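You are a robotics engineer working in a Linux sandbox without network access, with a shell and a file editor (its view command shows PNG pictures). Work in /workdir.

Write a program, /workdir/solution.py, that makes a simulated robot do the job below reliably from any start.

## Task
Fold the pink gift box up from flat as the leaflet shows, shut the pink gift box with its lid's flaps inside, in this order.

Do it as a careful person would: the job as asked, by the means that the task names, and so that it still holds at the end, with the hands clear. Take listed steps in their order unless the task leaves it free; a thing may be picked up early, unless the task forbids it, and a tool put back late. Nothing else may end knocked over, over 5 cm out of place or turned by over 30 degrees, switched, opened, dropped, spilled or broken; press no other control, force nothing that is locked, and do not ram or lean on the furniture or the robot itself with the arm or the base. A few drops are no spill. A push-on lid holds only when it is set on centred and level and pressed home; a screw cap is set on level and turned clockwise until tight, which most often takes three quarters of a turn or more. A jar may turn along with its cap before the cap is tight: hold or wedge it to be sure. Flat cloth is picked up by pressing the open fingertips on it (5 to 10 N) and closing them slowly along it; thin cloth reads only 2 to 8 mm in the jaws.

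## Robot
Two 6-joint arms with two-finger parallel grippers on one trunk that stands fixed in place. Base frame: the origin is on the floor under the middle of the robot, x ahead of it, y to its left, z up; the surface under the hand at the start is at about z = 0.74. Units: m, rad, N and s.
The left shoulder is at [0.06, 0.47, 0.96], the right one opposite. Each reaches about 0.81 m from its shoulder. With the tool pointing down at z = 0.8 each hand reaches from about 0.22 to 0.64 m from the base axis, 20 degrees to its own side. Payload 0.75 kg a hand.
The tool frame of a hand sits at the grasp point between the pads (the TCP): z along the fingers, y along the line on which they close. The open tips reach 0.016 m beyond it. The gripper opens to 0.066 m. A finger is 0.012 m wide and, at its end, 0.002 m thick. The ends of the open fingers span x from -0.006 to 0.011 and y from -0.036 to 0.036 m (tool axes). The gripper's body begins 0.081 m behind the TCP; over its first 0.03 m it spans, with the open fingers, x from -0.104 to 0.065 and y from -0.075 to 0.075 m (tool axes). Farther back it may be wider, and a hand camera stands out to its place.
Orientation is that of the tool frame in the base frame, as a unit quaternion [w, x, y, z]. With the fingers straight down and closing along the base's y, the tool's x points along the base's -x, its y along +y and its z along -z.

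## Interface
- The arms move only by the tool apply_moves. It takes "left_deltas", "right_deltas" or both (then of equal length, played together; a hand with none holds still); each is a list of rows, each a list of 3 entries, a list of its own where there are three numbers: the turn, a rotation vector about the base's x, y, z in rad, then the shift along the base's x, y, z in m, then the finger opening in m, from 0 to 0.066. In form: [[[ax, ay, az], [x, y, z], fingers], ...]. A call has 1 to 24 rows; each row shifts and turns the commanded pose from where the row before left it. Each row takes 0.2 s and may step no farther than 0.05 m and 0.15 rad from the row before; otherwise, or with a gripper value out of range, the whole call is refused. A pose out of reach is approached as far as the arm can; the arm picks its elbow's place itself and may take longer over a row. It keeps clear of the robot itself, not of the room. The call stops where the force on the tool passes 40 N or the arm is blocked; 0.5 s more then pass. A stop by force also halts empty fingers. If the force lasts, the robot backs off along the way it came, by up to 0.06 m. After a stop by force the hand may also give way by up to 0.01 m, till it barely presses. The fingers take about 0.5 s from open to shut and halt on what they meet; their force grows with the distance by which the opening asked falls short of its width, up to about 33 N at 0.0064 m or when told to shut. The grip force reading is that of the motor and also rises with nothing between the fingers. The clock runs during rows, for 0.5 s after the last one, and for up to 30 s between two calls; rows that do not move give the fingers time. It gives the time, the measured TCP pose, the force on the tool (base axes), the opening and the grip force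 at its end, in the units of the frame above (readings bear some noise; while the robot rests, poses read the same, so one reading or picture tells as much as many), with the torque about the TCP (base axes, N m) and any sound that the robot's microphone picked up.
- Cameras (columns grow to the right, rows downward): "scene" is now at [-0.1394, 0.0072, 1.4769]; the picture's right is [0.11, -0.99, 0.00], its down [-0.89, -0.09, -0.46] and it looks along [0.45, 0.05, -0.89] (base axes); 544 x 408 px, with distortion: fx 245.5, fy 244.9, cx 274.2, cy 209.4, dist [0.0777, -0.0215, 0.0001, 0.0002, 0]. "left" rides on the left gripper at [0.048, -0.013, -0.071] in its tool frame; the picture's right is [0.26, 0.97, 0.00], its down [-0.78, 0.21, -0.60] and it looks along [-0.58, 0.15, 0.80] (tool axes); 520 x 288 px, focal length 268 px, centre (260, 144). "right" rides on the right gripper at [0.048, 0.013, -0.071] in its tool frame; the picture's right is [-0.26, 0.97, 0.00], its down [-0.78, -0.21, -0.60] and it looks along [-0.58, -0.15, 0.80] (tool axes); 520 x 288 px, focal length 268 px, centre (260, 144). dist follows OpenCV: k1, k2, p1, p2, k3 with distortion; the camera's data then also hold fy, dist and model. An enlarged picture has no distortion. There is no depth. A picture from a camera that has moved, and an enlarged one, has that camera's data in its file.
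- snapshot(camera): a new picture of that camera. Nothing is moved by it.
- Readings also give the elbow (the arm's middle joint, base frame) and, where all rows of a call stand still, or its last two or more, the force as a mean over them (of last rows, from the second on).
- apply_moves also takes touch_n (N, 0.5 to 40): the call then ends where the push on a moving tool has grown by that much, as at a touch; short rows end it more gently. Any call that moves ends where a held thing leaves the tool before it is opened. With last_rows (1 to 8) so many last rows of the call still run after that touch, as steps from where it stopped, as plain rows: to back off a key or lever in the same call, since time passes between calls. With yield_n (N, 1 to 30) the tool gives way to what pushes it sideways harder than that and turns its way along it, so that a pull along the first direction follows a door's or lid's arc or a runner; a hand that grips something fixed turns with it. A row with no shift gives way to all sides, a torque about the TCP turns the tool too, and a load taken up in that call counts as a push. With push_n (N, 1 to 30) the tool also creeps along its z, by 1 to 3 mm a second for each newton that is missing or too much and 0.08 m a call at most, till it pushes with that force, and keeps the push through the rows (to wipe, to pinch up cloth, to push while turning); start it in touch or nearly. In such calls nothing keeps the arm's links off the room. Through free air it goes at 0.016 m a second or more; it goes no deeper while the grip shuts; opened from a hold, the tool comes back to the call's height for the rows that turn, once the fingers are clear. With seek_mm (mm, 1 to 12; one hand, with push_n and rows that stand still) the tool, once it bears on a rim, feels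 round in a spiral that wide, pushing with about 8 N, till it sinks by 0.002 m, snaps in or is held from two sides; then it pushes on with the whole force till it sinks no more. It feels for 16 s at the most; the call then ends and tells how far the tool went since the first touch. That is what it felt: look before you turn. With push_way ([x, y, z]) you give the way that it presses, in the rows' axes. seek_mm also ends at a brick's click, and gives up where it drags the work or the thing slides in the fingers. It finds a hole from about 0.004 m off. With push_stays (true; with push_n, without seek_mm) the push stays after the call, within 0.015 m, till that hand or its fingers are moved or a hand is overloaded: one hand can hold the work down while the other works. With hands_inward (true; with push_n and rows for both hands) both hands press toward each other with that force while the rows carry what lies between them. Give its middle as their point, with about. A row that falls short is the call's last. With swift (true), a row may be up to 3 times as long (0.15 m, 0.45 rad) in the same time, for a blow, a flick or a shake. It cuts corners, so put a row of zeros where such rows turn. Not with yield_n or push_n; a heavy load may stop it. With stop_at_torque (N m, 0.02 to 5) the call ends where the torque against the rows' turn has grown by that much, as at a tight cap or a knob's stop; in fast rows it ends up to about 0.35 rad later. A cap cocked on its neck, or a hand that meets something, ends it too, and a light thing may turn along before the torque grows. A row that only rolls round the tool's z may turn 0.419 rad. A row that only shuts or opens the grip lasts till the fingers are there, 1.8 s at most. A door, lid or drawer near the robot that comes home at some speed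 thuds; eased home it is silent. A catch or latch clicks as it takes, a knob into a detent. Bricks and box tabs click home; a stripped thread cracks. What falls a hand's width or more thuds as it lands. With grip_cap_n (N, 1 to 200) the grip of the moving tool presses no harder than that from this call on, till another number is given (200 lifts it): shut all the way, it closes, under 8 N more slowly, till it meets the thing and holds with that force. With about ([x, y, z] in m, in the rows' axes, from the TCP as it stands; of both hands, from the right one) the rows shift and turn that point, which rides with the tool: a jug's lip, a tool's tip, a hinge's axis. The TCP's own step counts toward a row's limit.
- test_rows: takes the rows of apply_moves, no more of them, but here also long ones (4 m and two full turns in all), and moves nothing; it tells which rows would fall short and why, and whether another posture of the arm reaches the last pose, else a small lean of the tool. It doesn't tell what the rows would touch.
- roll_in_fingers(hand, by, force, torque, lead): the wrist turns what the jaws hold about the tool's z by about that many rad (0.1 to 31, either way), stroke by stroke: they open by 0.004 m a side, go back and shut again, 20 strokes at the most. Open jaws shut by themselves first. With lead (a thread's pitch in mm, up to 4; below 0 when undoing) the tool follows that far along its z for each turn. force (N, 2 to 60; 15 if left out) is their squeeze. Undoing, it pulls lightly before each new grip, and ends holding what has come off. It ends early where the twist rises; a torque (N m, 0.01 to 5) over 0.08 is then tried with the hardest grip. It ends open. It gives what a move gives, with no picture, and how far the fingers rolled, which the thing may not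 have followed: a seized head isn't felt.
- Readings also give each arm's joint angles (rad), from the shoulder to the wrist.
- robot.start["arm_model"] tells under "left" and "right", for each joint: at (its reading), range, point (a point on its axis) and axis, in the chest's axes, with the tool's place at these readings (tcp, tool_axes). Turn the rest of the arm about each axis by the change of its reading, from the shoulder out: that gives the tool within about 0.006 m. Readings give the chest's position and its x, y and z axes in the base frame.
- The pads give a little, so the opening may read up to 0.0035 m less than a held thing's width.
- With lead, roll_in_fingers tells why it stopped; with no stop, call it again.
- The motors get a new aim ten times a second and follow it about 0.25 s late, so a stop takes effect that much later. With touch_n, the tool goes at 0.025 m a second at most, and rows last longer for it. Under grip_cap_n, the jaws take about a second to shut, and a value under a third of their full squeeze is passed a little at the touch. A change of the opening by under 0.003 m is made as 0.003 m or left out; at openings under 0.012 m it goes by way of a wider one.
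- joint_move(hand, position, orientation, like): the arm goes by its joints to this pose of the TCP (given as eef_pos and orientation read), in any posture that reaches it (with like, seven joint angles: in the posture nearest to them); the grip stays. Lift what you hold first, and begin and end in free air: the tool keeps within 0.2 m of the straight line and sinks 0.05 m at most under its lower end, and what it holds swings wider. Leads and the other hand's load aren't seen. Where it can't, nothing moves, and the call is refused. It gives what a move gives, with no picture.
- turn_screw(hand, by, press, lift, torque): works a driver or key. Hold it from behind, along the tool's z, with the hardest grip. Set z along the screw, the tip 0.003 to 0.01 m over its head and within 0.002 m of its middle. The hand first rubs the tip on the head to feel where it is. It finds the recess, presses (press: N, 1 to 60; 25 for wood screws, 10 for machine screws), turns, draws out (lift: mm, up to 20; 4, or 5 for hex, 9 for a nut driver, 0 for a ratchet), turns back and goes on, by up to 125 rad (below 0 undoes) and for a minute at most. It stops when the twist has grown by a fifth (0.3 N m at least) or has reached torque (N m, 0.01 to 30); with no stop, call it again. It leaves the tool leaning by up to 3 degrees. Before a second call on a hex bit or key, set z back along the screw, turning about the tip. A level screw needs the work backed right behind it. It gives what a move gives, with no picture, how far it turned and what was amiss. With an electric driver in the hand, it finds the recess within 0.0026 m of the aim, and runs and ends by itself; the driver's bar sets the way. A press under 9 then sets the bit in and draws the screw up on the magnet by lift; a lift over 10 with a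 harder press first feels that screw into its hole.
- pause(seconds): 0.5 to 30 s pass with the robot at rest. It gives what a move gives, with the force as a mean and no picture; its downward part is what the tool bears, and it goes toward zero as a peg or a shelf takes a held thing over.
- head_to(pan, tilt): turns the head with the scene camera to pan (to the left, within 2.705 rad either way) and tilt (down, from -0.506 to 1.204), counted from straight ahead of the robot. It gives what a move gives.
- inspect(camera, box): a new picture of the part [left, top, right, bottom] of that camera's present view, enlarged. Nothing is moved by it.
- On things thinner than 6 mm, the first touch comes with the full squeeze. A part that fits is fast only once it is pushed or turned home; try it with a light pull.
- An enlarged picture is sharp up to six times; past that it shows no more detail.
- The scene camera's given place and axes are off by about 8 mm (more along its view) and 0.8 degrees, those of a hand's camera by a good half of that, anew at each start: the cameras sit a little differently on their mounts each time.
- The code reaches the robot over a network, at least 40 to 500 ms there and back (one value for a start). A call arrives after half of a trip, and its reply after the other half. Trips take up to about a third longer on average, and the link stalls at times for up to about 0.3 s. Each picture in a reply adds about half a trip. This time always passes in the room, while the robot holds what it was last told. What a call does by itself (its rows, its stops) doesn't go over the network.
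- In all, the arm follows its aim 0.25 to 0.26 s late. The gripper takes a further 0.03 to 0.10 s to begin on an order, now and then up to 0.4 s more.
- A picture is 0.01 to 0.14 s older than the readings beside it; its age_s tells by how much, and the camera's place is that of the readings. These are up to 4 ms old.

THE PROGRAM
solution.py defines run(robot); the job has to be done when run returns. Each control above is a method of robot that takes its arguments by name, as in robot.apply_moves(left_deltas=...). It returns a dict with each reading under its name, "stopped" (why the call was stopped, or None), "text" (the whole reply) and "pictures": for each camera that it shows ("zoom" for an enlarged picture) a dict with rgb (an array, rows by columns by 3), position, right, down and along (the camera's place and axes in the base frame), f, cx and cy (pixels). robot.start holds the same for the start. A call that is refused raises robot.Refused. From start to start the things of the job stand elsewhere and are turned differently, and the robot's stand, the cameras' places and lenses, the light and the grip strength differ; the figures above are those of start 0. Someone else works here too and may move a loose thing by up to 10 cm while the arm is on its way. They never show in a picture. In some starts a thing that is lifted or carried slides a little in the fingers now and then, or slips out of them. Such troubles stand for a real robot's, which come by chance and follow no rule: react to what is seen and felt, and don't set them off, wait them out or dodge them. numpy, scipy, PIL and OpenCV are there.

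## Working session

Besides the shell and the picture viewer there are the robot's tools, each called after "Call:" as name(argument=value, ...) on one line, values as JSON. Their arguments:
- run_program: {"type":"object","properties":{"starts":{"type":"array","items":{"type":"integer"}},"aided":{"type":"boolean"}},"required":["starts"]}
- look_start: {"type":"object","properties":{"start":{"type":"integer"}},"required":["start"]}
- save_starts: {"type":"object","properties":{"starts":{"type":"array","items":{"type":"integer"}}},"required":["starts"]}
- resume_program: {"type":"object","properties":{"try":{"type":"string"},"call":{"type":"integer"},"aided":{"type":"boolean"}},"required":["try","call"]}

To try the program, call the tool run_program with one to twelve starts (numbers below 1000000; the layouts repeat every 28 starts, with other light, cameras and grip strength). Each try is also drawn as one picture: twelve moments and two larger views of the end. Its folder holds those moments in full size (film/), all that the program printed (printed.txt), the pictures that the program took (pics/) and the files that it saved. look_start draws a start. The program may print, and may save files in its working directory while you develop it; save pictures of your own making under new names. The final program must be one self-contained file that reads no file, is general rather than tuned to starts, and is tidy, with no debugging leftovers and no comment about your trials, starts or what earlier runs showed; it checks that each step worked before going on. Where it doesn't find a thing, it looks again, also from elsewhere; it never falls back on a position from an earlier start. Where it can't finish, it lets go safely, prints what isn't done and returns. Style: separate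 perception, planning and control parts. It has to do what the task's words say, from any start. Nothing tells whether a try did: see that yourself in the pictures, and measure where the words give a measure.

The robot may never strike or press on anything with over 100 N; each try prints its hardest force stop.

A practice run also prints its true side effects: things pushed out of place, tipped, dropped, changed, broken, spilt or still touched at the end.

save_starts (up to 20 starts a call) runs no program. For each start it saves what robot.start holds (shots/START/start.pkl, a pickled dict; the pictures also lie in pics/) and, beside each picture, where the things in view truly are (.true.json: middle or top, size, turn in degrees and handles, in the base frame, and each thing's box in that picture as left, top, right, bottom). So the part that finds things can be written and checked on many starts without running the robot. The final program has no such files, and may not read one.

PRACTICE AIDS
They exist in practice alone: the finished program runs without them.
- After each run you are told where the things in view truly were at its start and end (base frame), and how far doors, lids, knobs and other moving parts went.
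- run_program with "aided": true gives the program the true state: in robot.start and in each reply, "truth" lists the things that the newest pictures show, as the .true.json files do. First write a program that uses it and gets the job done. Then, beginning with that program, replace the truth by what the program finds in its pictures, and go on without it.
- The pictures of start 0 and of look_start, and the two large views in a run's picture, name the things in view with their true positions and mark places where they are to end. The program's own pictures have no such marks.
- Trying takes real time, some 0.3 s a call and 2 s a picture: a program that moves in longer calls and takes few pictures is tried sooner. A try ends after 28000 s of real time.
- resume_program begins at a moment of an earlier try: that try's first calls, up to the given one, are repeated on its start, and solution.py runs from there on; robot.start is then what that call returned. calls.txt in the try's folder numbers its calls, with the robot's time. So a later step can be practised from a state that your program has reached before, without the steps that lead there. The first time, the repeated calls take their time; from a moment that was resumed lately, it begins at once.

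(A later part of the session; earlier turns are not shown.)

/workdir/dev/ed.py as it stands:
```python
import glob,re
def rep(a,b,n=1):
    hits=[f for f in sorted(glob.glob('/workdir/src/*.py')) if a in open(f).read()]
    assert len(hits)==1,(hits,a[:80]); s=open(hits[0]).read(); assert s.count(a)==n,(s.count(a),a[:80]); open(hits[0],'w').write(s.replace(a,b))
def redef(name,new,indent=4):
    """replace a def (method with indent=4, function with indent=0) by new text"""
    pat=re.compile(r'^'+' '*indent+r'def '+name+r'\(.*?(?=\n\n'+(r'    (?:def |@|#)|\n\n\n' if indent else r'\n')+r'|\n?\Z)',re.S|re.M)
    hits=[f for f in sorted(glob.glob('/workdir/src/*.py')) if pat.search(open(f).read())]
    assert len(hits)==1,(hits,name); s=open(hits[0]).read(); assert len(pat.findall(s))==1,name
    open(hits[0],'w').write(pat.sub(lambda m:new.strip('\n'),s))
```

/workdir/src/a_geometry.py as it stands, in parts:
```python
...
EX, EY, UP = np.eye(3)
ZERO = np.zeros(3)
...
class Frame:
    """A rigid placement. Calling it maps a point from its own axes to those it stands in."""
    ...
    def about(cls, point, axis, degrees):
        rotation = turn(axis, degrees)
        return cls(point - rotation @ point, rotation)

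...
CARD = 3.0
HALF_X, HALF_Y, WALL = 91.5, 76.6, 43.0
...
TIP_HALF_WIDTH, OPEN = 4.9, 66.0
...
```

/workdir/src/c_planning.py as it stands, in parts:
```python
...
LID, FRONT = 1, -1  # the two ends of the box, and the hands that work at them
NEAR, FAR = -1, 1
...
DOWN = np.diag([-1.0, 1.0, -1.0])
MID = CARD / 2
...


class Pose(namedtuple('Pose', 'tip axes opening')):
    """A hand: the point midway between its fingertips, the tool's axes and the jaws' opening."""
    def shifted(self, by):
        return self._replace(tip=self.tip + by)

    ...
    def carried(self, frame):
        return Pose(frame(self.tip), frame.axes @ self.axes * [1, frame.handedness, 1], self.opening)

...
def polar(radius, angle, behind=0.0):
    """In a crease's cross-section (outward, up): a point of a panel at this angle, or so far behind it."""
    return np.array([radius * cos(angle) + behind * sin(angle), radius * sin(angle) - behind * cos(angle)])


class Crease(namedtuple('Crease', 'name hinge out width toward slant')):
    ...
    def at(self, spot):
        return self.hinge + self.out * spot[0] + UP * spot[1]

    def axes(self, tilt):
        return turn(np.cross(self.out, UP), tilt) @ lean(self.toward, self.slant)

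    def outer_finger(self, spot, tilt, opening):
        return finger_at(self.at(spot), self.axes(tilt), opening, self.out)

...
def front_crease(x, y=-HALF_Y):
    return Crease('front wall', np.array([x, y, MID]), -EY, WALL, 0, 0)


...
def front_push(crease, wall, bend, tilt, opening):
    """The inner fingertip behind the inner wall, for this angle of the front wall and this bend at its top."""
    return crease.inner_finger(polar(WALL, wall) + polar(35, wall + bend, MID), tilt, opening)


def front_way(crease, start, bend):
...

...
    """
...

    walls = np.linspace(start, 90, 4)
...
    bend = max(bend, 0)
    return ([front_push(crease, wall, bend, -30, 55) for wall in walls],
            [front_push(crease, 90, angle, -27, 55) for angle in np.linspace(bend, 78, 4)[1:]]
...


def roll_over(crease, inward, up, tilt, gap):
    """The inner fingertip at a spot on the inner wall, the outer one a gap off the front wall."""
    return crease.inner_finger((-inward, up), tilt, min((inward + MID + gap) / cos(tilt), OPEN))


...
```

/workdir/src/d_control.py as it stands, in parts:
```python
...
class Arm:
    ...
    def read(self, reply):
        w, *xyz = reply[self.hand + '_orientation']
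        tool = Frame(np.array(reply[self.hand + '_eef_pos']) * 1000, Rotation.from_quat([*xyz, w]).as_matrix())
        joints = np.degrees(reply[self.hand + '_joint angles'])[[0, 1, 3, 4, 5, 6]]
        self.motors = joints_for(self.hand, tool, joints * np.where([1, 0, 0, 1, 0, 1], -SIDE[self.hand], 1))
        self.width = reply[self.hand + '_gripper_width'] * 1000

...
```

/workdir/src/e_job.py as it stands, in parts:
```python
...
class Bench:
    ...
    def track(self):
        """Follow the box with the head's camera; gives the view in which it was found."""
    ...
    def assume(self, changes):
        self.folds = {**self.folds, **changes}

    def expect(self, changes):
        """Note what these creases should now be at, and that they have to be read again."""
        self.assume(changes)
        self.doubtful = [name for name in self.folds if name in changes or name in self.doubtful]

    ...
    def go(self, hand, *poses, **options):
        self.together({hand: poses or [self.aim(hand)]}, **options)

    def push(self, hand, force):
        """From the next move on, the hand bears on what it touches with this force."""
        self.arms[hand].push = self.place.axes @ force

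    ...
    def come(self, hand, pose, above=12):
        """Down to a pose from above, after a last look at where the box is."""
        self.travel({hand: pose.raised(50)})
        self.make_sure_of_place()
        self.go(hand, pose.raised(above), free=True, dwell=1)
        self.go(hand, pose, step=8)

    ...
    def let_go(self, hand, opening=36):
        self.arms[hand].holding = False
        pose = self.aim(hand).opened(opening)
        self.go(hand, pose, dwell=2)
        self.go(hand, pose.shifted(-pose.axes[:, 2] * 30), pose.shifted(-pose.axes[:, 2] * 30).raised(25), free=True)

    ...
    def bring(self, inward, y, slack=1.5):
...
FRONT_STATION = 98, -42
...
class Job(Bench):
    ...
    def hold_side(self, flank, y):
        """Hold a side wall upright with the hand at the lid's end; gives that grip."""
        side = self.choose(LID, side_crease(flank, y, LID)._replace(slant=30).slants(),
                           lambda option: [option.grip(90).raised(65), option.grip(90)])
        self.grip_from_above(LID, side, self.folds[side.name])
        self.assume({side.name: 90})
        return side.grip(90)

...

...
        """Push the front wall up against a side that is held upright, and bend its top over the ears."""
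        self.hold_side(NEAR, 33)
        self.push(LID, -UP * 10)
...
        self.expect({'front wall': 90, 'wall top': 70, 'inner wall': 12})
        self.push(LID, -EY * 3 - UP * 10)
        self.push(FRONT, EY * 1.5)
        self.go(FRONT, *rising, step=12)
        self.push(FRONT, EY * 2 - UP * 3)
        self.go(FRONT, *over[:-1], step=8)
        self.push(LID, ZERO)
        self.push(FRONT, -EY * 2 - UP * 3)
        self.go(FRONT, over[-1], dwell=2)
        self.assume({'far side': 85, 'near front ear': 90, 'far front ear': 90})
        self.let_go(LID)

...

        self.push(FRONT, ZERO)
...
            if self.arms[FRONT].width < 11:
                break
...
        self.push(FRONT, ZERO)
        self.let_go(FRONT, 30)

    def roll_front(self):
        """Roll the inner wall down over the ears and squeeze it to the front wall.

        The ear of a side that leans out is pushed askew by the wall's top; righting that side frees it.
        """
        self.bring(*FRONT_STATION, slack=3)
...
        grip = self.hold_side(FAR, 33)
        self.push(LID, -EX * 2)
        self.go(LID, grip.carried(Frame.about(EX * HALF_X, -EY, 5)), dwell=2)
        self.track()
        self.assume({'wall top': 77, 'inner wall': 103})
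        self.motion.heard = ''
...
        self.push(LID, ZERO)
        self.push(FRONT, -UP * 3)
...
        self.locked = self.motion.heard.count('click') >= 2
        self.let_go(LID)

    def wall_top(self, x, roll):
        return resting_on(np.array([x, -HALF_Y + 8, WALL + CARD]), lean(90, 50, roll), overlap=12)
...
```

Call:
resume_program(try="064_start3", call=305, aided=true)

```text
start 3: the program ran to its end; ended at 912 s after 173 calls; force stops 0; side effects: none; picture: runs/066_start3/film.png
truly, at the start (base frame, m): pink gift box middle [0.467, -0.048, 0.741], turned 0.0 degrees; pink gift box left front ear middle [0.355, -0.149, 0.741], turned to -0.0 degrees (shut 90.0, open 0.0); pink gift box left lid wing middle [0.363, 0.145, 0.741], turned to 0.0 degrees (shut 90.0, open 0.0); pink gift box left back ear middle [0.354, 0.049, 0.741], turned to 0.0 degrees (shut 90.0, open 0.0); pink gift box inner wall middle [0.468, -0.196, 0.741], turned to 0.0 degrees (shut 90.0, open 0.0); pink gift box wall top middle [0.468, -0.171, 0.741], turned to -0.0 degrees (shut 90.0, open 0.0); pink gift box front wall middle [0.468, -0.146, 0.741], turned to -0.0 degrees (shut 90.0, open 0.0); pink gift box lid middle [0.466, 0.143, 0.741], turned to 0.0 degrees (shut 90.0, open 0.0); pink gift box left side middle [0.354, -0.049, 0.741], turned to 0.0 degrees (shut 90.0, open 0.0); pink gift box back wall middle [0.467, 0.05, 0.741], turned to -0.0 degrees (shut 90.0, open 0.0); pink gift box lid flap middle [0.466, 0.232, 0.741], turned to 0.0 degrees (shut 90.0, open 0.0); pink gift box right front ear middle [0.581, -0.148, 0.741], turned to -0.0 degrees (shut 90.0, open 0.0); pink gift box right lid wing middle [0.57, 0.147,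 0.741], turned to 0.0 degrees (shut 90.0, open 0.0); pink gift box right side middle [0.581, -0.047, 0.741], turned to 0.0 degrees (shut 90.0, open 0.0); pink gift box right back ear middle [0.58, 0.05, 0.741], turned to 0.0 degrees (shut 90.0, open 0.0)
truly, at the end (base frame, m): pink gift box middle [0.412, -0.02, 0.742], turned 3.0 degrees; pink gift box lid middle [0.403, 0.171, 0.741], turned to 0.0 degrees (shut 90.0, open 0.0); pink gift box left back ear middle [0.334, 0.052, 0.769], turned to 84.1 degrees (shut 90.0, open 0.0); pink gift box left lid wing middle [0.299, 0.169, 0.742], turned to 0.1 degrees (shut 90.0, open 0.0); pink gift box back wall middle [0.407, 0.078, 0.742], turned to -0.0 degrees (shut 90.0, open 0.0); pink gift box lid flap middle [0.398, 0.26, 0.742], turned to 0.3 degrees (shut 90.0, open 0.0); pink gift box right back ear middle [0.483, 0.061, 0.769], turned to 80.7 degrees (shut 90.0, open 0.0); pink gift box right lid wing middle [0.506, 0.179, 0.742], turned to 1.3 degrees (shut 90.0, open 0.0); pink gift box left side middle [0.314, -0.025, 0.762], turned to 74.0 degrees (shut 90.0, open 0.0); pink gift box wall top middle [0.417, -0.123, 0.779], turned to 32.2 degrees (shut 90.0, open 0.0); pink gift box inner wall middle [0.416, -0.105, 0.792], turned to 67.5 degrees (shut 90.0, open 0.0); pink gift box right side middle [0.509, -0.015, 0.762], turned to 73.3 degrees (shut 90.0, open 0.0); pink gift box left front ear middle [0.344, -0.1, 0.77], turned to 83.1 degrees (shut 90.0, open 0.0); pink gift box front wall middle [0.416, -0.11, 0.759], turned to 51.9 degrees (shut 90.0, open 0.0); pink gift box right front ear middle [0.487, -0.093, 0.77], turned to 82.5 degrees (shut 90.0, open 0.0); leaflet middle [0.737, 0.015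, 0.873], turned -88.0 degrees
truly, parts that move: pink gift box left front ear turns from 90 (shut) to 0 (open) degrees: -0 at the start, -1.4 to 152.7 on the way, 83.1 at the end; pink gift box left lid wing turns from 90 (shut) to 0 (open) degrees: 0 at the start, -1.5 to 0.3 on the way, 0.1 at the end; pink gift box left back ear turns from 90 (shut) to 0 (open) degrees: 0 at the start, -1.5 to 154.1 on the way, 84.1 at the end; pink gift box inner wall turns from 90 (shut) to 0 (open) degrees: 0 at the start, 0 to 119.2 on the way, 67.5 at the end; pink gift box wall top turns from 90 (shut) to 0 (open) degrees: -0 at the start, -0 to 98.6 on the way, 32.2 at the end; pink gift box front wall turns from 90 (shut) to 0 (open) degrees: -0 at the start, -4.5 to 91.6 on the way, 51.9 at the end; pink gift box lid turns from 90 (shut) to 0 (open) degrees: 0 at the start, -1.1 to 11.1 on the way, 0 at the end; pink gift box left side turns from 90 (shut) to 0 (open) degrees: 0 at the start, 0 to 135.5 on the way, 74 at the end
Not done: rolling the front wall in, and all that comes after it.
```

```bash
cd /workdir; dev/o 65; dev/o 66
```

```text
#### runs/065_start2
265 == rolling the front wall in t=0
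271   . shut_o 417 43 -0 NBE=85 NS=89 NFE=86 FW=42 FBE=82 FS=71 FFE=80 L[-92 31 23]e[-0 -2 3]w2
277   . bend_f 415 42 -1 NBE=85 NS=90 NFE=90 FW=91 WT=7 FBE=82 IW=5 FS=70 FFE=92 L[-95 29 23]e[-4 -3 4]w2 F[-23 -97 64]e[ 2 -1 -2]w54
279   . bend_f 416 40 -2 NBE=85 NS=89 NFE=112 FW=92 WT=69 FBE=82 IW=13 FS=82 FFE=118 L[-94 30 23]e[-2 -2 3]w2 F[-21 -69 40]e[ 4 -2 -1]w54
281   . bend_f 417 40 -1 NBE=85 NS=90 NFE=93 FW=91 WT=70 FBE=82 IW=12 FS=82 FFE=117 L[-92 31 23]e[-1 -1 4]w2 F[-21 -69 40]e[ 4 -1 -1]w56
290   . shut_o 418 40 -1 NBE=85 NS=88 NFE=90 FW=88 WT=78 FBE=82 IW=10 FS=90 FFE=90 L[92 32 21]e[ 1 -1 2]w2 F[-22 -73 38]e[ 4 -3 -2]w55
292   . roll_f 416 39 -3 NBE=85 NS=88 NFE=90 FW=88 WT=80 FBE=82 IW=10 FS=92 FFE=90 L[89 35 21]e[-1 2 2]w2 F[-23 -73 37]e[ 3 -3 -3]w55
295   . roll_f 416 40 -2 NBE=85 NS=90 NFE=90 FW=89 WT=98 FBE=82 IW=18 FS=92 FFE=90 L[92 30 25]e[-1 -0 5]w2 F[-25 -60 22]e[ 0 2 -4]w49
297   . roll_f 416 39 -1 NBE=85 NS=90 NFE=90 FW=90 WT=98 FBE=82 IW=38 FS=92 FFE=90 L[92 30 25]e[-0 -0 6]w2 F[-25 -62 15]e[ 0 1 -4]w37
299   . roll_f 418 36 -1 NBE=85 NS=90 NFE=90 FW=88 WT=97 FBE=82 IW=61 FS=92 FFE=90 L[95 32 26]e[2 1 7]w2 F[-23 -65 12]e[2 4 1]w23
301   . roll_f 417 40 -1 NBE=85 NS=90 NFE=90 FW=88 WT=92 FBE=82 IW=68 FS=92 FFE=90 L[93 29 27]e[ 1 -1 7]w2 F[-24 -69 13]e[1 4 1]w21
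303   . roll_f 417 40 -1 NBE=85 NS=89 NFE=90 FW=89 WT=70 FBE=82 IW=105 FS=92 FFE=90 L[93 27 30]e[ 0 -3 11]w2 F[-24 -75 13]e[ 1 -1 -3]w13
305   . roll_f 423 36 -1 NBE=84 NS=88 NFE=90 FW=90 WT=70 FBE=82 IW=110 FS=92 FFE=90 L[98 31 31]e[ 6 1 12]w2 F[-19 -73 15]e[ 6 1 -1]w9
307   . roll_f 422 36 -1 NBE=84 NS=88 NFE=90 FW=90 WT=71 FBE=82 IW=109 FS=92 FFE=90 L[98 32 30]e[ 5 2 11]w2 F[-19 -73 15]e[6 0 2]w9
309   . roll_f 423 35 -1 NBE=84 NS=88 NFE=90 FW=91 WT=74 FBE=82 IW=106 FS=92 FFE=90 L[98 33 29]e[ 6 3 10]w2 F[-18 -73 14]e[7 0 2]w12
311   . roll_f 423 35 -1 NBE=84 NS=88 NFE=90 FW=91 WT=75 FBE=82 IW=105 FS=92 FFE=90 L[98 34 29]e[6 4 9]w2 F[-18 -75 13]e[ 7 -1 1]w16
322  seen 422 34 -1.3   NBE=84 NS=88 NFE=90 FW=90 WT=76 FBE=82 IW=102 FS=92 FFE=90
322 == pressing the tabs home t=543
326 !! heard: click, click
334  seen 419 39 -1.6   WT=92(saw 76) IW=87(saw 103)
334 end t=587
#### runs/066_start3
305 == rolling the front wall in t=0
311   . shut_o 411 -40 -1 NS=90 NBE=84 NFE=87 IW=58 FW=51 WT=51 FBE=81 FS=78 FFE=85 L[-92 31 23]e[-0 -2 3]w2
317   . bend_f 411 -37 1 NS=90 NBE=84 NFE=89 IW=54 FW=80 WT=44 FBE=81 FS=78 FFE=110 L[-95 30 23]e[-2 -2 4]w2 F[-22 -55 49]e[ 3 -4 -1]w66
319   . bend_f 409 -39 0 NS=90 NBE=84 NFE=89 IW=54 FW=82 WT=43 FBE=81 FS=79 FFE=107 L[-96 30 23]e[-3 -3 4]w2 F[-26 -63 40]e[-1 -3 -4]w45
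321   . bend_f 413 -42 -1 NS=89 NBE=84 NFE=89 IW=58 FW=85 WT=43 FBE=81 FS=83 FFE=112 L[-91 28 26]e[ 2 -5 7]w2 F[-22 -65 41]e[ 3 -4 -2]w42
330   . shut_o 414 -39 -1 NS=82 NBE=84 NFE=87 IW=59 FW=79 WT=46 FBE=81 FS=90 FFE=89 L[92 33 20]e[ 0 -0 0]w2 F[-23 -65 40]e[ 3 -3 -3]w42
332   . roll_f 411 -39 -1 NS=82 NBE=84 NFE=87 IW=59 FW=79 WT=47 FBE=81 FS=92 FFE=89 L[88 33 20]e[-2 -0 1]w2 F[-24 -65 40]e[ 2 -3 -3]w42
335   . roll_f 411 -40 -1 NS=87 NBE=84 NFE=88 IW=69 FW=79 WT=54 FBE=81 FS=92 FFE=89 L[90 30 23]e[-2 -2 3]w2 F[-29 -62 20]e[-4 -0 -6]w48
338   . roll_f 414 -38 -1 NS=85 NBE=84 NFE=86 IW=84 FW=70 WT=32 FBE=81 FS=92 FFE=89 L[93 31 26]e[ 1 -1 7]w2 F[-23 -63 12]e[ 2 -0 -7]w39
340   . roll_f 415 -39 -0 NS=88 NBE=84 NFE=88 IW=111 FW=76 WT=10 FBE=81 FS=92 FFE=89 L[94 31 26]e[ 2 -1 7]w2 F[-22 -67  8]e[ 3 1 -3]w36
342   . roll_f 413 -42 0 NS=88 NBE=84 NFE=88 IW=111 FW=75 WT=10 FBE=81 FS=92 FFE=89 L[91 29 27]e[-1 -3 8]w2 F[-24 -71  9]e[ 1 2 -3]w36
344   . roll_f 413 -43 0 NS=86 NBE=84 NFE=87 IW=112 FW=67 WT=5 FBE=81 FS=92 FFE=89 L[91 28 27]e[-1 -3 8]w2 F[-24 -70 14]e[ 1 4 -1]w36
346   . roll_f 417 -40 0 NS=91 NBE=84 NFE=93 IW=114 FW=77 WT=12 FBE=81 FS=92 FFE=89 L[95 32 27]e[3 0 8]w2 F[-20 -71 14]e[ 5 2 -1]w35
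348   . roll_f 415 -42 0 NS=86 NBE=84 NFE=86 IW=112 FW=64 WT=4 FBE=81 FS=92 FFE=89 L[93 30 27]e[ 1 -2 8]w2 F[-22 -69 18]e[3 4 2]w35
350   . roll_f 417 -41 -0 NS=92 NBE=84 NFE=97 IW=114 FW=77 WT=10 FBE=81 FS=92 FFE=89 L[95 32 27]e[ 3 -0 8]w2 F[-20 -71 15]e[ 5 2 -1]w35
352   . roll_f 416 -42 0 NS=87 NBE=84 NFE=86 IW=113 FW=64 WT=5 FBE=81 FS=92 FFE=89 L[94 31 27]e[ 2 -1 8]w2 F[-21 -69 18]e[4 4 2]w35
354   . roll_f 416 -41 0 NS=91 NBE=84 NFE=101 IW=109 FW=78 WT=11 FBE=81 FS=92 FFE=89 L[93 31 27]e[ 1 -1 7]w2 F[-19 -75  9]e[ 6 -2 -3]w34
356   . roll_f 416 -41 1 NS=90 NBE=84 NFE=102 IW=106 FW=83 WT=12 FBE=81 FS=92 FFE=89 L[94 31 26]e[ 2 -1 7]w2 F[-19 -74 11]e[ 6 -1 -2]w34
358   . roll_f 416 -41 0 NS=87 NBE=84 NFE=100 IW=103 FW=88 WT=13 FBE=81 FS=92 FFE=90 L[94 32 26]e[ 2 -0 7]w2 F[-18 -74 13]e[ 7 -1 0]w35
369  seen 407 -34 -0.3   NS=74 NBE=84 NFE=84(saw 89) IW=63(saw 9) FW=52(saw 46) WT=26(saw 80) FBE=81 FS=73 FFE=82(saw 90)
369 == rolling the front wall in t=705
375   . shut_o 409 -36 0 NS=89 L[-91 28 22]e[ 0 -5 2]w2
381   . bend_f 408 -34 2 NS=90 NFE=89 FW=80 FFE=94 L[-94 29 20]e[-2 -5 1]w2 F[-21 -54 47]e[ 4 -3 -4]w66
383   . bend_f 408 -34 1 NS=90 NFE=90 FW=90 WT=23 FFE=109 L[-94 29 20]e[-2 -5 1]w2 F[-22 -58 42]e[ 3 2 -2]w45
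385   . bend_f 409 -34 1 NS=90 NFE=90 IW=66 FW=90 WT=23 FS=77 FFE=110 L[-93 30 20]e[-1 -4 1]w2 F[-21 -59 43]e[4 2 0]w42
394   . shut_o 410 -34 0 NS=79 NFE=88 IW=70 FW=86 WT=30 FS=89 FFE=89 L[92 33 18]e[ 1 -0 -2]w2 F[-22 -63 41]e[ 4 -0 -2]w42
396   . roll_f 406 -35 1 NS=79 NFE=88 IW=70 FW=85 WT=30 FS=92 FFE=90 L[88 33 18]e[-2 -0 -1]w2 F[-22 -64 40]e[ 4 -0 -3]w42
399   . roll_f 406 -37 0 NS=83 NFE=89 IW=86 FW=87 WT=39 FS=92 FFE=90 L[90 31 19]e[-3 -3 -0]w2 F[-27 -62 18]e[-2 -0 -7]w48
402   . roll_f 407 -37 1 NS=84 NFE=89 IW=98 FW=88 WT=42 FS=92 FFE=90 L[91 32 20]e[-2 -3 1]w2 F[-25 -63 13]e[-0 -1 -6]w36
405   . roll_f 409 -35 1 NS=88 NFE=90 IW=108 FW=89 WT=58 FS=92 FFE=90 L[93 34 21]e[-0 -0 1]w2 F[-24 -70  7]e[ 1 -1 -5]w18
407   . roll_f 409 -36 1 NS=88 NFE=90 IW=117 FW=90 WT=63 FS=92 FFE=90 L[92 34 21]e[-1 -1 2]w2 F[-24 -75  8]e[ 1 -1 -5]w8
409   . roll_f 410 -35 1 NS=88 NFE=90 IW=115 FW=91 WT=65 FS=92 FFE=90 L[93 35 20]e[0 0 1]w2 F[-23 -75  7]e[ 2 -2 -6]w9
411   . roll_f 411 -34 2 NS=88 NFE=90 IW=115 FW=91 WT=65 FS=92 FFE=90 L[94 36 20]e[1 2 0]w2 F[-21 -76  9]e[ 4 -3 -4]w12
413   . roll_f 412 -33 2 NS=88 NFE=90 IW=115 FW=91 WT=64 FS=92 FFE=90 L[96 38 19]e[ 3 4 -0]w2 F[-19 -76  9]e[ 6 -3 -3]w16
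424  seen 409 -24 0.6   IW=69(saw 9) FW=52(saw 46) WT=21(saw 80) FFE=83(saw 90)
424 == rolling the front wall in t=810
430   . shut_o 412 -26 1 NS=90 L[-90 27 22]e[ 1 -6 3]w2
436   . bend_f 413 -22 3 NS=90 NFE=89 IW=65 FW=80 FFE=92 L[-93 28 19]e[ 1 -6 -0]w2 F[-22 -53 50]e[ 3 -2 -0]w66
438   . bend_f 411 -23 2 NS=90 NFE=90 IW=63 FW=90 FFE=105 L[-95 28 19]e[-1 -6 -0]w2 F[-24 -58 44]e[ 1 2 -0]w44
440   . bend_f 414 -23 1 NS=90 NFE=90 FW=90 FS=76 FFE=105 L[-91 29 21]e[ 3 -5 1]w2 F[-21 -60 45]e[4 2 2]w42
449   . shut_o 413 -22 2 NS=78 NFE=88 FW=85 WT=28 FS=89 FFE=89 L[91 31 19]e[-1 -2 -1]w2 F[-23 -65 42]e[ 4 -1 -1]w42
451   . roll_f 408 -24 1 NS=79 NFE=88 FW=84 WT=30 FS=92 FFE=89 L[84 29 19]e[-6 -4 -0]w2 F[-23 -65 41]e[ 4 -1 -2]w42
454   . roll_f 408 -26 1 NS=83 NFE=89 IW=86 FW=86 WT=40 FS=92 FFE=90 L[90 27 23]e[-5 -7 4]w2 F[-26 -63 20]e[-1 -1 -5]w48
456   . roll_f 409 -26 1 NS=84 NFE=89 IW=98 FW=88 WT=41 FS=92 FFE=90 L[91 27 24]e[-4 -7 5]w2 F[-27 -64 14]e[-2 -1 -4]w37
459   . roll_f 412 -26 1 NS=87 NFE=90 IW=109 FW=89 WT=54 FS=92 FFE=90 L[93 28 26]e[-2 -6 7]w2 F[-24 -70 11]e[ 1 -1 -1]w20
461   . roll_f 412 -26 1 NS=88 NFE=90 IW=119 FW=91 WT=60 FS=92 FFE=90 L[93 28 26]e[-2 -6 7]w2 F[-24 -75 11]e[ 1 -2 -1]w9
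463   . roll_f 413 -25 2 NS=88 NFE=90 IW=118 FW=91 WT=62 FS=92 FFE=90 L[94 29 26]e[-1 -5 6]w2 F[-23 -76  9]e[ 2 -3 -4]w9
465   . roll_f 414 -24 2 NS=88 NFE=90 IW=118 FW=91 WT=62 FS=92 FFE=90 L[95 30 26]e[-0 -4 6]w2 F[-21 -77  9]e[ 4 -3 -4]w12
467   . roll_f 417 -22 2 NS=88 NFE=90 IW=118 FW=91 WT=62 FS=92 FFE=90 L[98 33 25]e[ 3 -1 6]w2 F[-18 -76 11]e[ 7 -3 -1]w16
478  seen 412 -20 2.5   NFE=83(saw 87) IW=68(saw 9) FW=52(saw 47) WT=32(saw 89) FFE=82(saw 90)
478 == rolling the front wall in t=911
478 end t=911
```

```bash
cd /workdir; python3 - <<'E'
exec(open('/workdir/dev/ed.py').read())
redef('front_way','''
def front_way(crease, start, bend):
    """The poses that push the front wall upright, that bend its top over the ears, and that begin to roll it down.

    The inner finger pushes behind the inner wall; if that is bent away already, the outer one takes the front wall.
    """
    def outside(wall, tilt, opening):
        return crease.outer_finger(polar(30, wall, MID), tilt, opening)

    walls = np.linspace(start, 90, 4)
    if bend > SPRUNG:
        return ([outside(wall, -35, OPEN) for wall in walls], [outside(90, -35, 44), roll_over(crease, 34, 51, -27, 2)],
                [outside(92, -30, 42), outside(92, -10, 38), roll_over(crease, 32, 22, -6, -1)])
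    bend = max(bend, 0)
    return ([front_push(crease, wall, bend, -30, 55) for wall in walls],
            [front_push(crease, 90, angle, -27, 55) for angle in np.linspace(bend, 78, 4)[1:]]
            + [front_push(crease, 89, 80, -27, 55)],
            [roll_over(crease, 37, 33, -22, 6), roll_over(crease, 32, 22, -16, 2)])
''',indent=0)
rep("MID = CARD / 2\n","MID = CARD / 2\nSPRUNG = 70  # a bend at the front wall's top that shows it has been rolled in before\n")
redef('bend_front_over','''
    def bend_front_over(self, rising, over):
        """Push the front wall up against a side that is held upright, and bend its top over the ears."""
        self.hold_side(NEAR, 33)
        self.push(LID, -UP * 10)
        self.come(FRONT, rising[0].shifted(-EY * 25))
        self.expect({'front wall': 90, 'wall top': 70, 'inner wall': 12})
        self.push(LID, -EY * 3 - UP * 10)
        self.push(FRONT, EY * 1.5)
        self.go(FRONT, *rising, step=12)
        self.push(FRONT, EY * 2 - UP * 3)
        self.go(FRONT, *over[:-1], step=8)
        self.push(LID, ZERO)
        self.push(FRONT, -EY * 2 - UP * 3)
        self.go(FRONT, over[-1], dwell=2)
        self.assume({'far side': 85, 'near front ear': 90, 'far front ear': 90})
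        self.let_go(LID)

    def squeeze_front(self, crease):
        """Rock the doubled wall in the jaws till it closes, then stroke it down so that the tabs enter their slots."""
        def pinch(tilt, up, opening=0.0):
            return Pose(crease.at((-3.4, up)), crease.axes(tilt), opening)

        self.push(FRONT, ZERO)
        self.go(FRONT, pinch(-4, 11), dwell=3)
        for tilt in (-16, 6) * 3:
            if self.arms[FRONT].width < 11:
                break
            self.go(FRONT, pinch(tilt, 14), swing=2.5, dwell=1)
        self.go(FRONT, pinch(0, 14), swing=2.5, dwell=1)
        self.push(FRONT, -UP * 18)
        self.go(FRONT, pinch(0, 10), dwell=1)
        self.go(FRONT, pinch(0, 8, 7), dwell=4)
        self.go(FRONT, pinch(0, 8, 30), dwell=1)
        self.push(FRONT, ZERO)
        self.let_go(FRONT, 30)
''')
redef('roll_front','''
    def roll_front(self):
        """Roll the inner wall down over the ears and squeeze it to the front wall.

        The ear of a side that leans out is pushed askew by the wall's top; righting that side frees it.
        """
        self.bring(*FRONT_STATION, slack=3)
        crease, bend = front_crease(-25), self.folds['wall top'] + self.folds['inner wall']
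        rising, over, down = front_way(crease, self.folds['front wall'], bend)
        self.bend_front_over(rising, over)
        grip = self.hold_side(FAR, 33)
        self.push(LID, -EX * 2)
        self.go(LID, grip.carried(Frame.about(EX * HALF_X, -EY, 5)), dwell=2)
        self.track()
        self.assume({'wall top': 77, 'inner wall': 103})
        self.motion.heard = ''
        inward = EY * 4 * (bend > SPRUNG)
        self.push(LID, -inward)
        self.push(FRONT, inward - UP * 6)
        for pose in down:
            self.go(FRONT, pose, step=4, swing=2.5, lag=1, dwell=1)
        self.push(LID, ZERO)
        self.push(FRONT, -UP * 3)
        self.go(FRONT, roll_over(crease, 26, 15, -9, 0), roll_over(crease, 18, 11, -4, 0), step=3, swing=2.5, lag=1, dwell=1)
        self.squeeze_front(crease)
        self.locked = self.motion.heard.count('click') >= 2
        self.let_go(LID)
''')
E
dev/mk watch=rolling until=wings from=64:0:265,64:2:265,64:5:263,64:6:265,64:8:264,64:3:305,64:4:303
```

```text
(no output)
```

Call:
resume_program(try="064_start2", call=265, aided=true)

```text
start 2: the program ran to its end; ended at 733 s after 173 calls; force stops 0; side effects: none; picture: runs/067_start2/film.png
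truly, at the start (base frame, m): pink gift box middle [0.483, -0.078, 0.741], turned -177.0 degrees; pink gift box right lid wing middle [0.39, -0.278, 0.741], turned to 0.0 degrees (shut 90.0, open 0.0); pink gift box lid middle [0.493, -0.269, 0.741], turned to 0.0 degrees (shut 90.0, open 0.0); pink gift box right back ear middle [0.375, -0.182, 0.741], turned to 0.0 degrees (shut 90.0, open 0.0); pink gift box lid flap middle [0.498, -0.358, 0.741], turned to 0.0 degrees (shut 90.0, open 0.0); pink gift box back wall middle [0.488, -0.176, 0.741], turned to -0.0 degrees (shut 90.0, open 0.0); pink gift box right side middle [0.37, -0.084, 0.741], turned to 0.0 degrees (shut 90.0, open 0.0); pink gift box left lid wing middle [0.596, -0.267, 0.741], turned to 0.0 degrees (shut 90.0, open 0.0); pink gift box left back ear middle [0.601, -0.17, 0.741], turned to 0.0 degrees (shut 90.0, open 0.0); pink gift box right front ear middle [0.364, 0.016, 0.741], turned to -0.0 degrees (shut 90.0, open 0.0); pink gift box left side middle [0.596, -0.072, 0.741], turned to 0.0 degrees (shut 90.0, open 0.0); pink gift box inner wall middle [0.475, 0.069, 0.741], turned to 0.0 degrees (shut 90.0, open 0.0); pink gift box wall top middle [0.476, 0.045, 0.741], turned to -0.0 degrees (shut 90.0, open 0.0); pink gift box front wall middle [0.477, 0.02, 0.741], turned to -0.0 degrees (shut 90.0, open 0.0); leaflet middle [0.725, -0.051, 0.873], turned -85.0 degrees; pink gift box left front ear middle [0.59, 0.028, 0.741], turned to -0.0 degrees (shut 90.0, open 0.0)
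truly, at the end (base frame, m): pink gift box middle [0.416, 0.027, 0.742], turned 177.0 degrees; pink gift box lid middle [0.407, -0.164, 0.742], turned to -0.0 degrees (shut 90.0, open 0.0); pink gift box right lid wing middle [0.304, -0.162, 0.742], turned to 0.3 degrees (shut 90.0, open 0.0); pink gift box right back ear middle [0.341, -0.046, 0.767], turned to 84.1 degrees (shut 90.0, open 0.0); pink gift box back wall middle [0.411, -0.071, 0.742], turned to -0.0 degrees (shut 90.0, open 0.0); pink gift box lid flap middle [0.403, -0.253, 0.742], turned to 0.4 degrees (shut 90.0, open 0.0); pink gift box left back ear middle [0.484, -0.054, 0.767], turned to 79.1 degrees (shut 90.0, open 0.0); pink gift box left lid wing middle [0.51, -0.172, 0.742], turned to 1.0 degrees (shut 90.0, open 0.0); pink gift box wall top middle [0.42, 0.129, 0.779], turned to 50.5 degrees (shut 90.0, open 0.0); pink gift box inner wall middle [0.419, 0.109, 0.789], turned to 59.3 degrees (shut 90.0, open 0.0); pink gift box right side middle [0.32, 0.031, 0.763], turned to 80.0 degrees (shut 90.0, open 0.0); pink gift box front wall middle [0.42, 0.117, 0.758], turned to 51.5 degrees (shut 90.0, open 0.0); pink gift box right front ear middle [0.35, 0.106, 0.767], turned to 83.3 degrees (shut 90.0, open 0.0); pink gift box left side middle [0.511, 0.023, 0.763], turned to 79.4 degrees (shut 90.0, open 0.0); blue vent cap middle [0.495, 0.51, 0.748], turned -90.0 degrees; pink gift box left front ear middle [0.488, 0.099, 0.768], turned to 84.7 degrees (shut 90.0, open 0.0)
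truly, parts that move: pink gift box right lid wing turns from 90 (shut) to 0 (open) degrees: 0 at the start, 0 to 0.3 on the way, 0.3 at the end; pink gift box lid turns from 90 (shut) to 0 (open) degrees: 0 at the start, -0.4 to 0.1 on the way, -0 at the end; pink gift box right back ear turns from 90 (shut) to 0 (open) degrees: 0 at the start, 0 to 84.7 on the way, 84.1 at the end; pink gift box lid flap turns from 90 (shut) to 0 (open) degrees: 0 at the start, 0 to 0.5 on the way, 0.4 at the end; pink gift box back wall turns from 90 (shut) to 0 (open) degrees: -0 at the start, -1.2 to 0.5 on the way, -0 at the end; pink gift box right side turns from 90 (shut) to 0 (open) degrees: 0 at the start, 0 to 90.5 on the way, 80 at the end; pink gift box left lid wing turns from 90 (shut) to 0 (open) degrees: 0 at the start, 0 to 1.2 on the way, 1 at the end; pink gift box left back ear turns from 90 (shut) to 0 (open) degrees: 0 at the start, 0 to 82.4 on the way, 79.1 at the end
Not done: rolling the front wall in, and all that comes after it.
```

Call:
resume_program(try="064_start3", call=305, aided=true)

```text
start 3: the program ran to its end; ended at 1059 s after 265 calls; force stops 1, the hardest at 45 N; side effects: none; picture: runs/068_start3/film.png
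truly, at the start (base frame, m): pink gift box middle [0.467, -0.048, 0.741], turned 0.0 degrees; pink gift box left front ear middle [0.355, -0.149, 0.741], turned to -0.0 degrees (shut 90.0, open 0.0); pink gift box left lid wing middle [0.363, 0.145, 0.741], turned to 0.0 degrees (shut 90.0, open 0.0); pink gift box left back ear middle [0.354, 0.049, 0.741], turned to 0.0 degrees (shut 90.0, open 0.0); pink gift box inner wall middle [0.468, -0.196, 0.741], turned to 0.0 degrees (shut 90.0, open 0.0); pink gift box wall top middle [0.468, -0.171, 0.741], turned to -0.0 degrees (shut 90.0, open 0.0); pink gift box front wall middle [0.468, -0.146, 0.741], turned to -0.0 degrees (shut 90.0, open 0.0); pink gift box lid middle [0.466, 0.143, 0.741], turned to 0.0 degrees (shut 90.0, open 0.0); pink gift box left side middle [0.354, -0.049, 0.741], turned to 0.0 degrees (shut 90.0, open 0.0); pink gift box back wall middle [0.467, 0.05, 0.741], turned to -0.0 degrees (shut 90.0, open 0.0); pink gift box lid flap middle [0.466, 0.232, 0.741], turned to 0.0 degrees (shut 90.0, open 0.0); pink gift box right front ear middle [0.581, -0.148, 0.741], turned to -0.0 degrees (shut 90.0, open 0.0); pink gift box right lid wing middle [0.57, 0.147, 0.741], turned to 0.0 degrees (shut 90.0, open 0.0); pink gift box right side middle [0.581, -0.047, 0.741], turned to 0.0 degrees (shut 90.0, open 0.0); pink gift box right back ear middle [0.58, 0.05, 0.741], turned to 0.0 degrees (shut 90.0, open 0.0)
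truly, at the end (base frame, m): pink gift box middle [0.418, -0.046, 0.741], turned 0.0 degrees; pink gift box lid middle [0.418, 0.145, 0.742], turned to -0.1 degrees (shut 90.0, open 0.0); pink gift box left lid wing middle [0.314, 0.148, 0.742], turned to 0.2 degrees (shut 90.0, open 0.0); pink gift box lid flap middle [0.417, 0.234, 0.742], turned to 0.2 degrees (shut 90.0, open 0.0); pink gift box left back ear middle [0.345, 0.03, 0.768], turned to 83.9 degrees (shut 90.0, open 0.0); pink gift box back wall middle [0.418, 0.052, 0.742], turned to 0.1 degrees (shut 90.0, open 0.0); pink gift box right lid wing middle [0.521, 0.148, 0.742], turned to 0.9 degrees (shut 90.0, open 0.0); pink gift box right back ear middle [0.493, 0.037, 0.767], turned to 64.9 degrees (shut 90.0, open 0.0); pink gift box wall top middle [0.418, -0.149, 0.779], turned to 46.3 degrees (shut 90.0, open 0.0); pink gift box inner wall middle [0.418, -0.129, 0.789], turned to 61.2 degrees (shut 90.0, open 0.0); pink gift box front wall middle [0.418, -0.136, 0.758], turned to 51.4 degrees (shut 90.0, open 0.0); pink gift box left front ear middle [0.348, -0.122, 0.769], turned to 84.4 degrees (shut 90.0, open 0.0); pink gift box left side middle [0.321, -0.046, 0.763], turned to 76.6 degrees (shut 90.0, open 0.0); pink gift box right front ear middle [0.488, -0.122, 0.769], turned to 84.9 degrees (shut 90.0, open 0.0); pink gift box right side middle [0.514, -0.046, 0.763], turned to 76.4 degrees (shut 90.0, open 0.0); leaflet middle [0.737, 0.015, 0.873], turned -88.0 degrees
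truly, parts that move: pink gift box left front ear turns from 90 (shut) to 0 (open) degrees: -0 at the start, -0 to 124.5 on the way, 84.4 at the end; pink gift box left lid wing turns from 90 (shut) to 0 (open) degrees: 0 at the start, 0 to 0.2 on the way, 0.2 at the end; pink gift box left back ear turns from 90 (shut) to 0 (open) degrees: 0 at the start, 0 to 84.5 on the way, 83.9 at the end; pink gift box inner wall turns from 90 (shut) to 0 (open) degrees: 0 at the start, 0 to 110.2 on the way, 61.2 at the end; pink gift box wall top turns from 90 (shut) to 0 (open) degrees: -0 at the start, -0 to 89.4 on the way, 46.3 at the end; pink gift box front wall turns from 90 (shut) to 0 (open) degrees: -0 at the start, -0 to 90.5 on the way, 51.4 at the end; pink gift box lid turns from 90 (shut) to 0 (open) degrees: 0 at the start, -0.4 to 1.3 on the way, -0.1 at the end; pink gift box left side turns from 90 (shut) to 0 (open) degrees: 0 at the start, 0 to 92.5 on the way, 76.6 at the end
While pressing the tabs home: a move was stopped in row 4 (right hand): the force on the tool passed its limit at 45 N.
While pressing the tabs home: the box has moved.
Not done: rolling the front wall in, and all that comes after it.
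```

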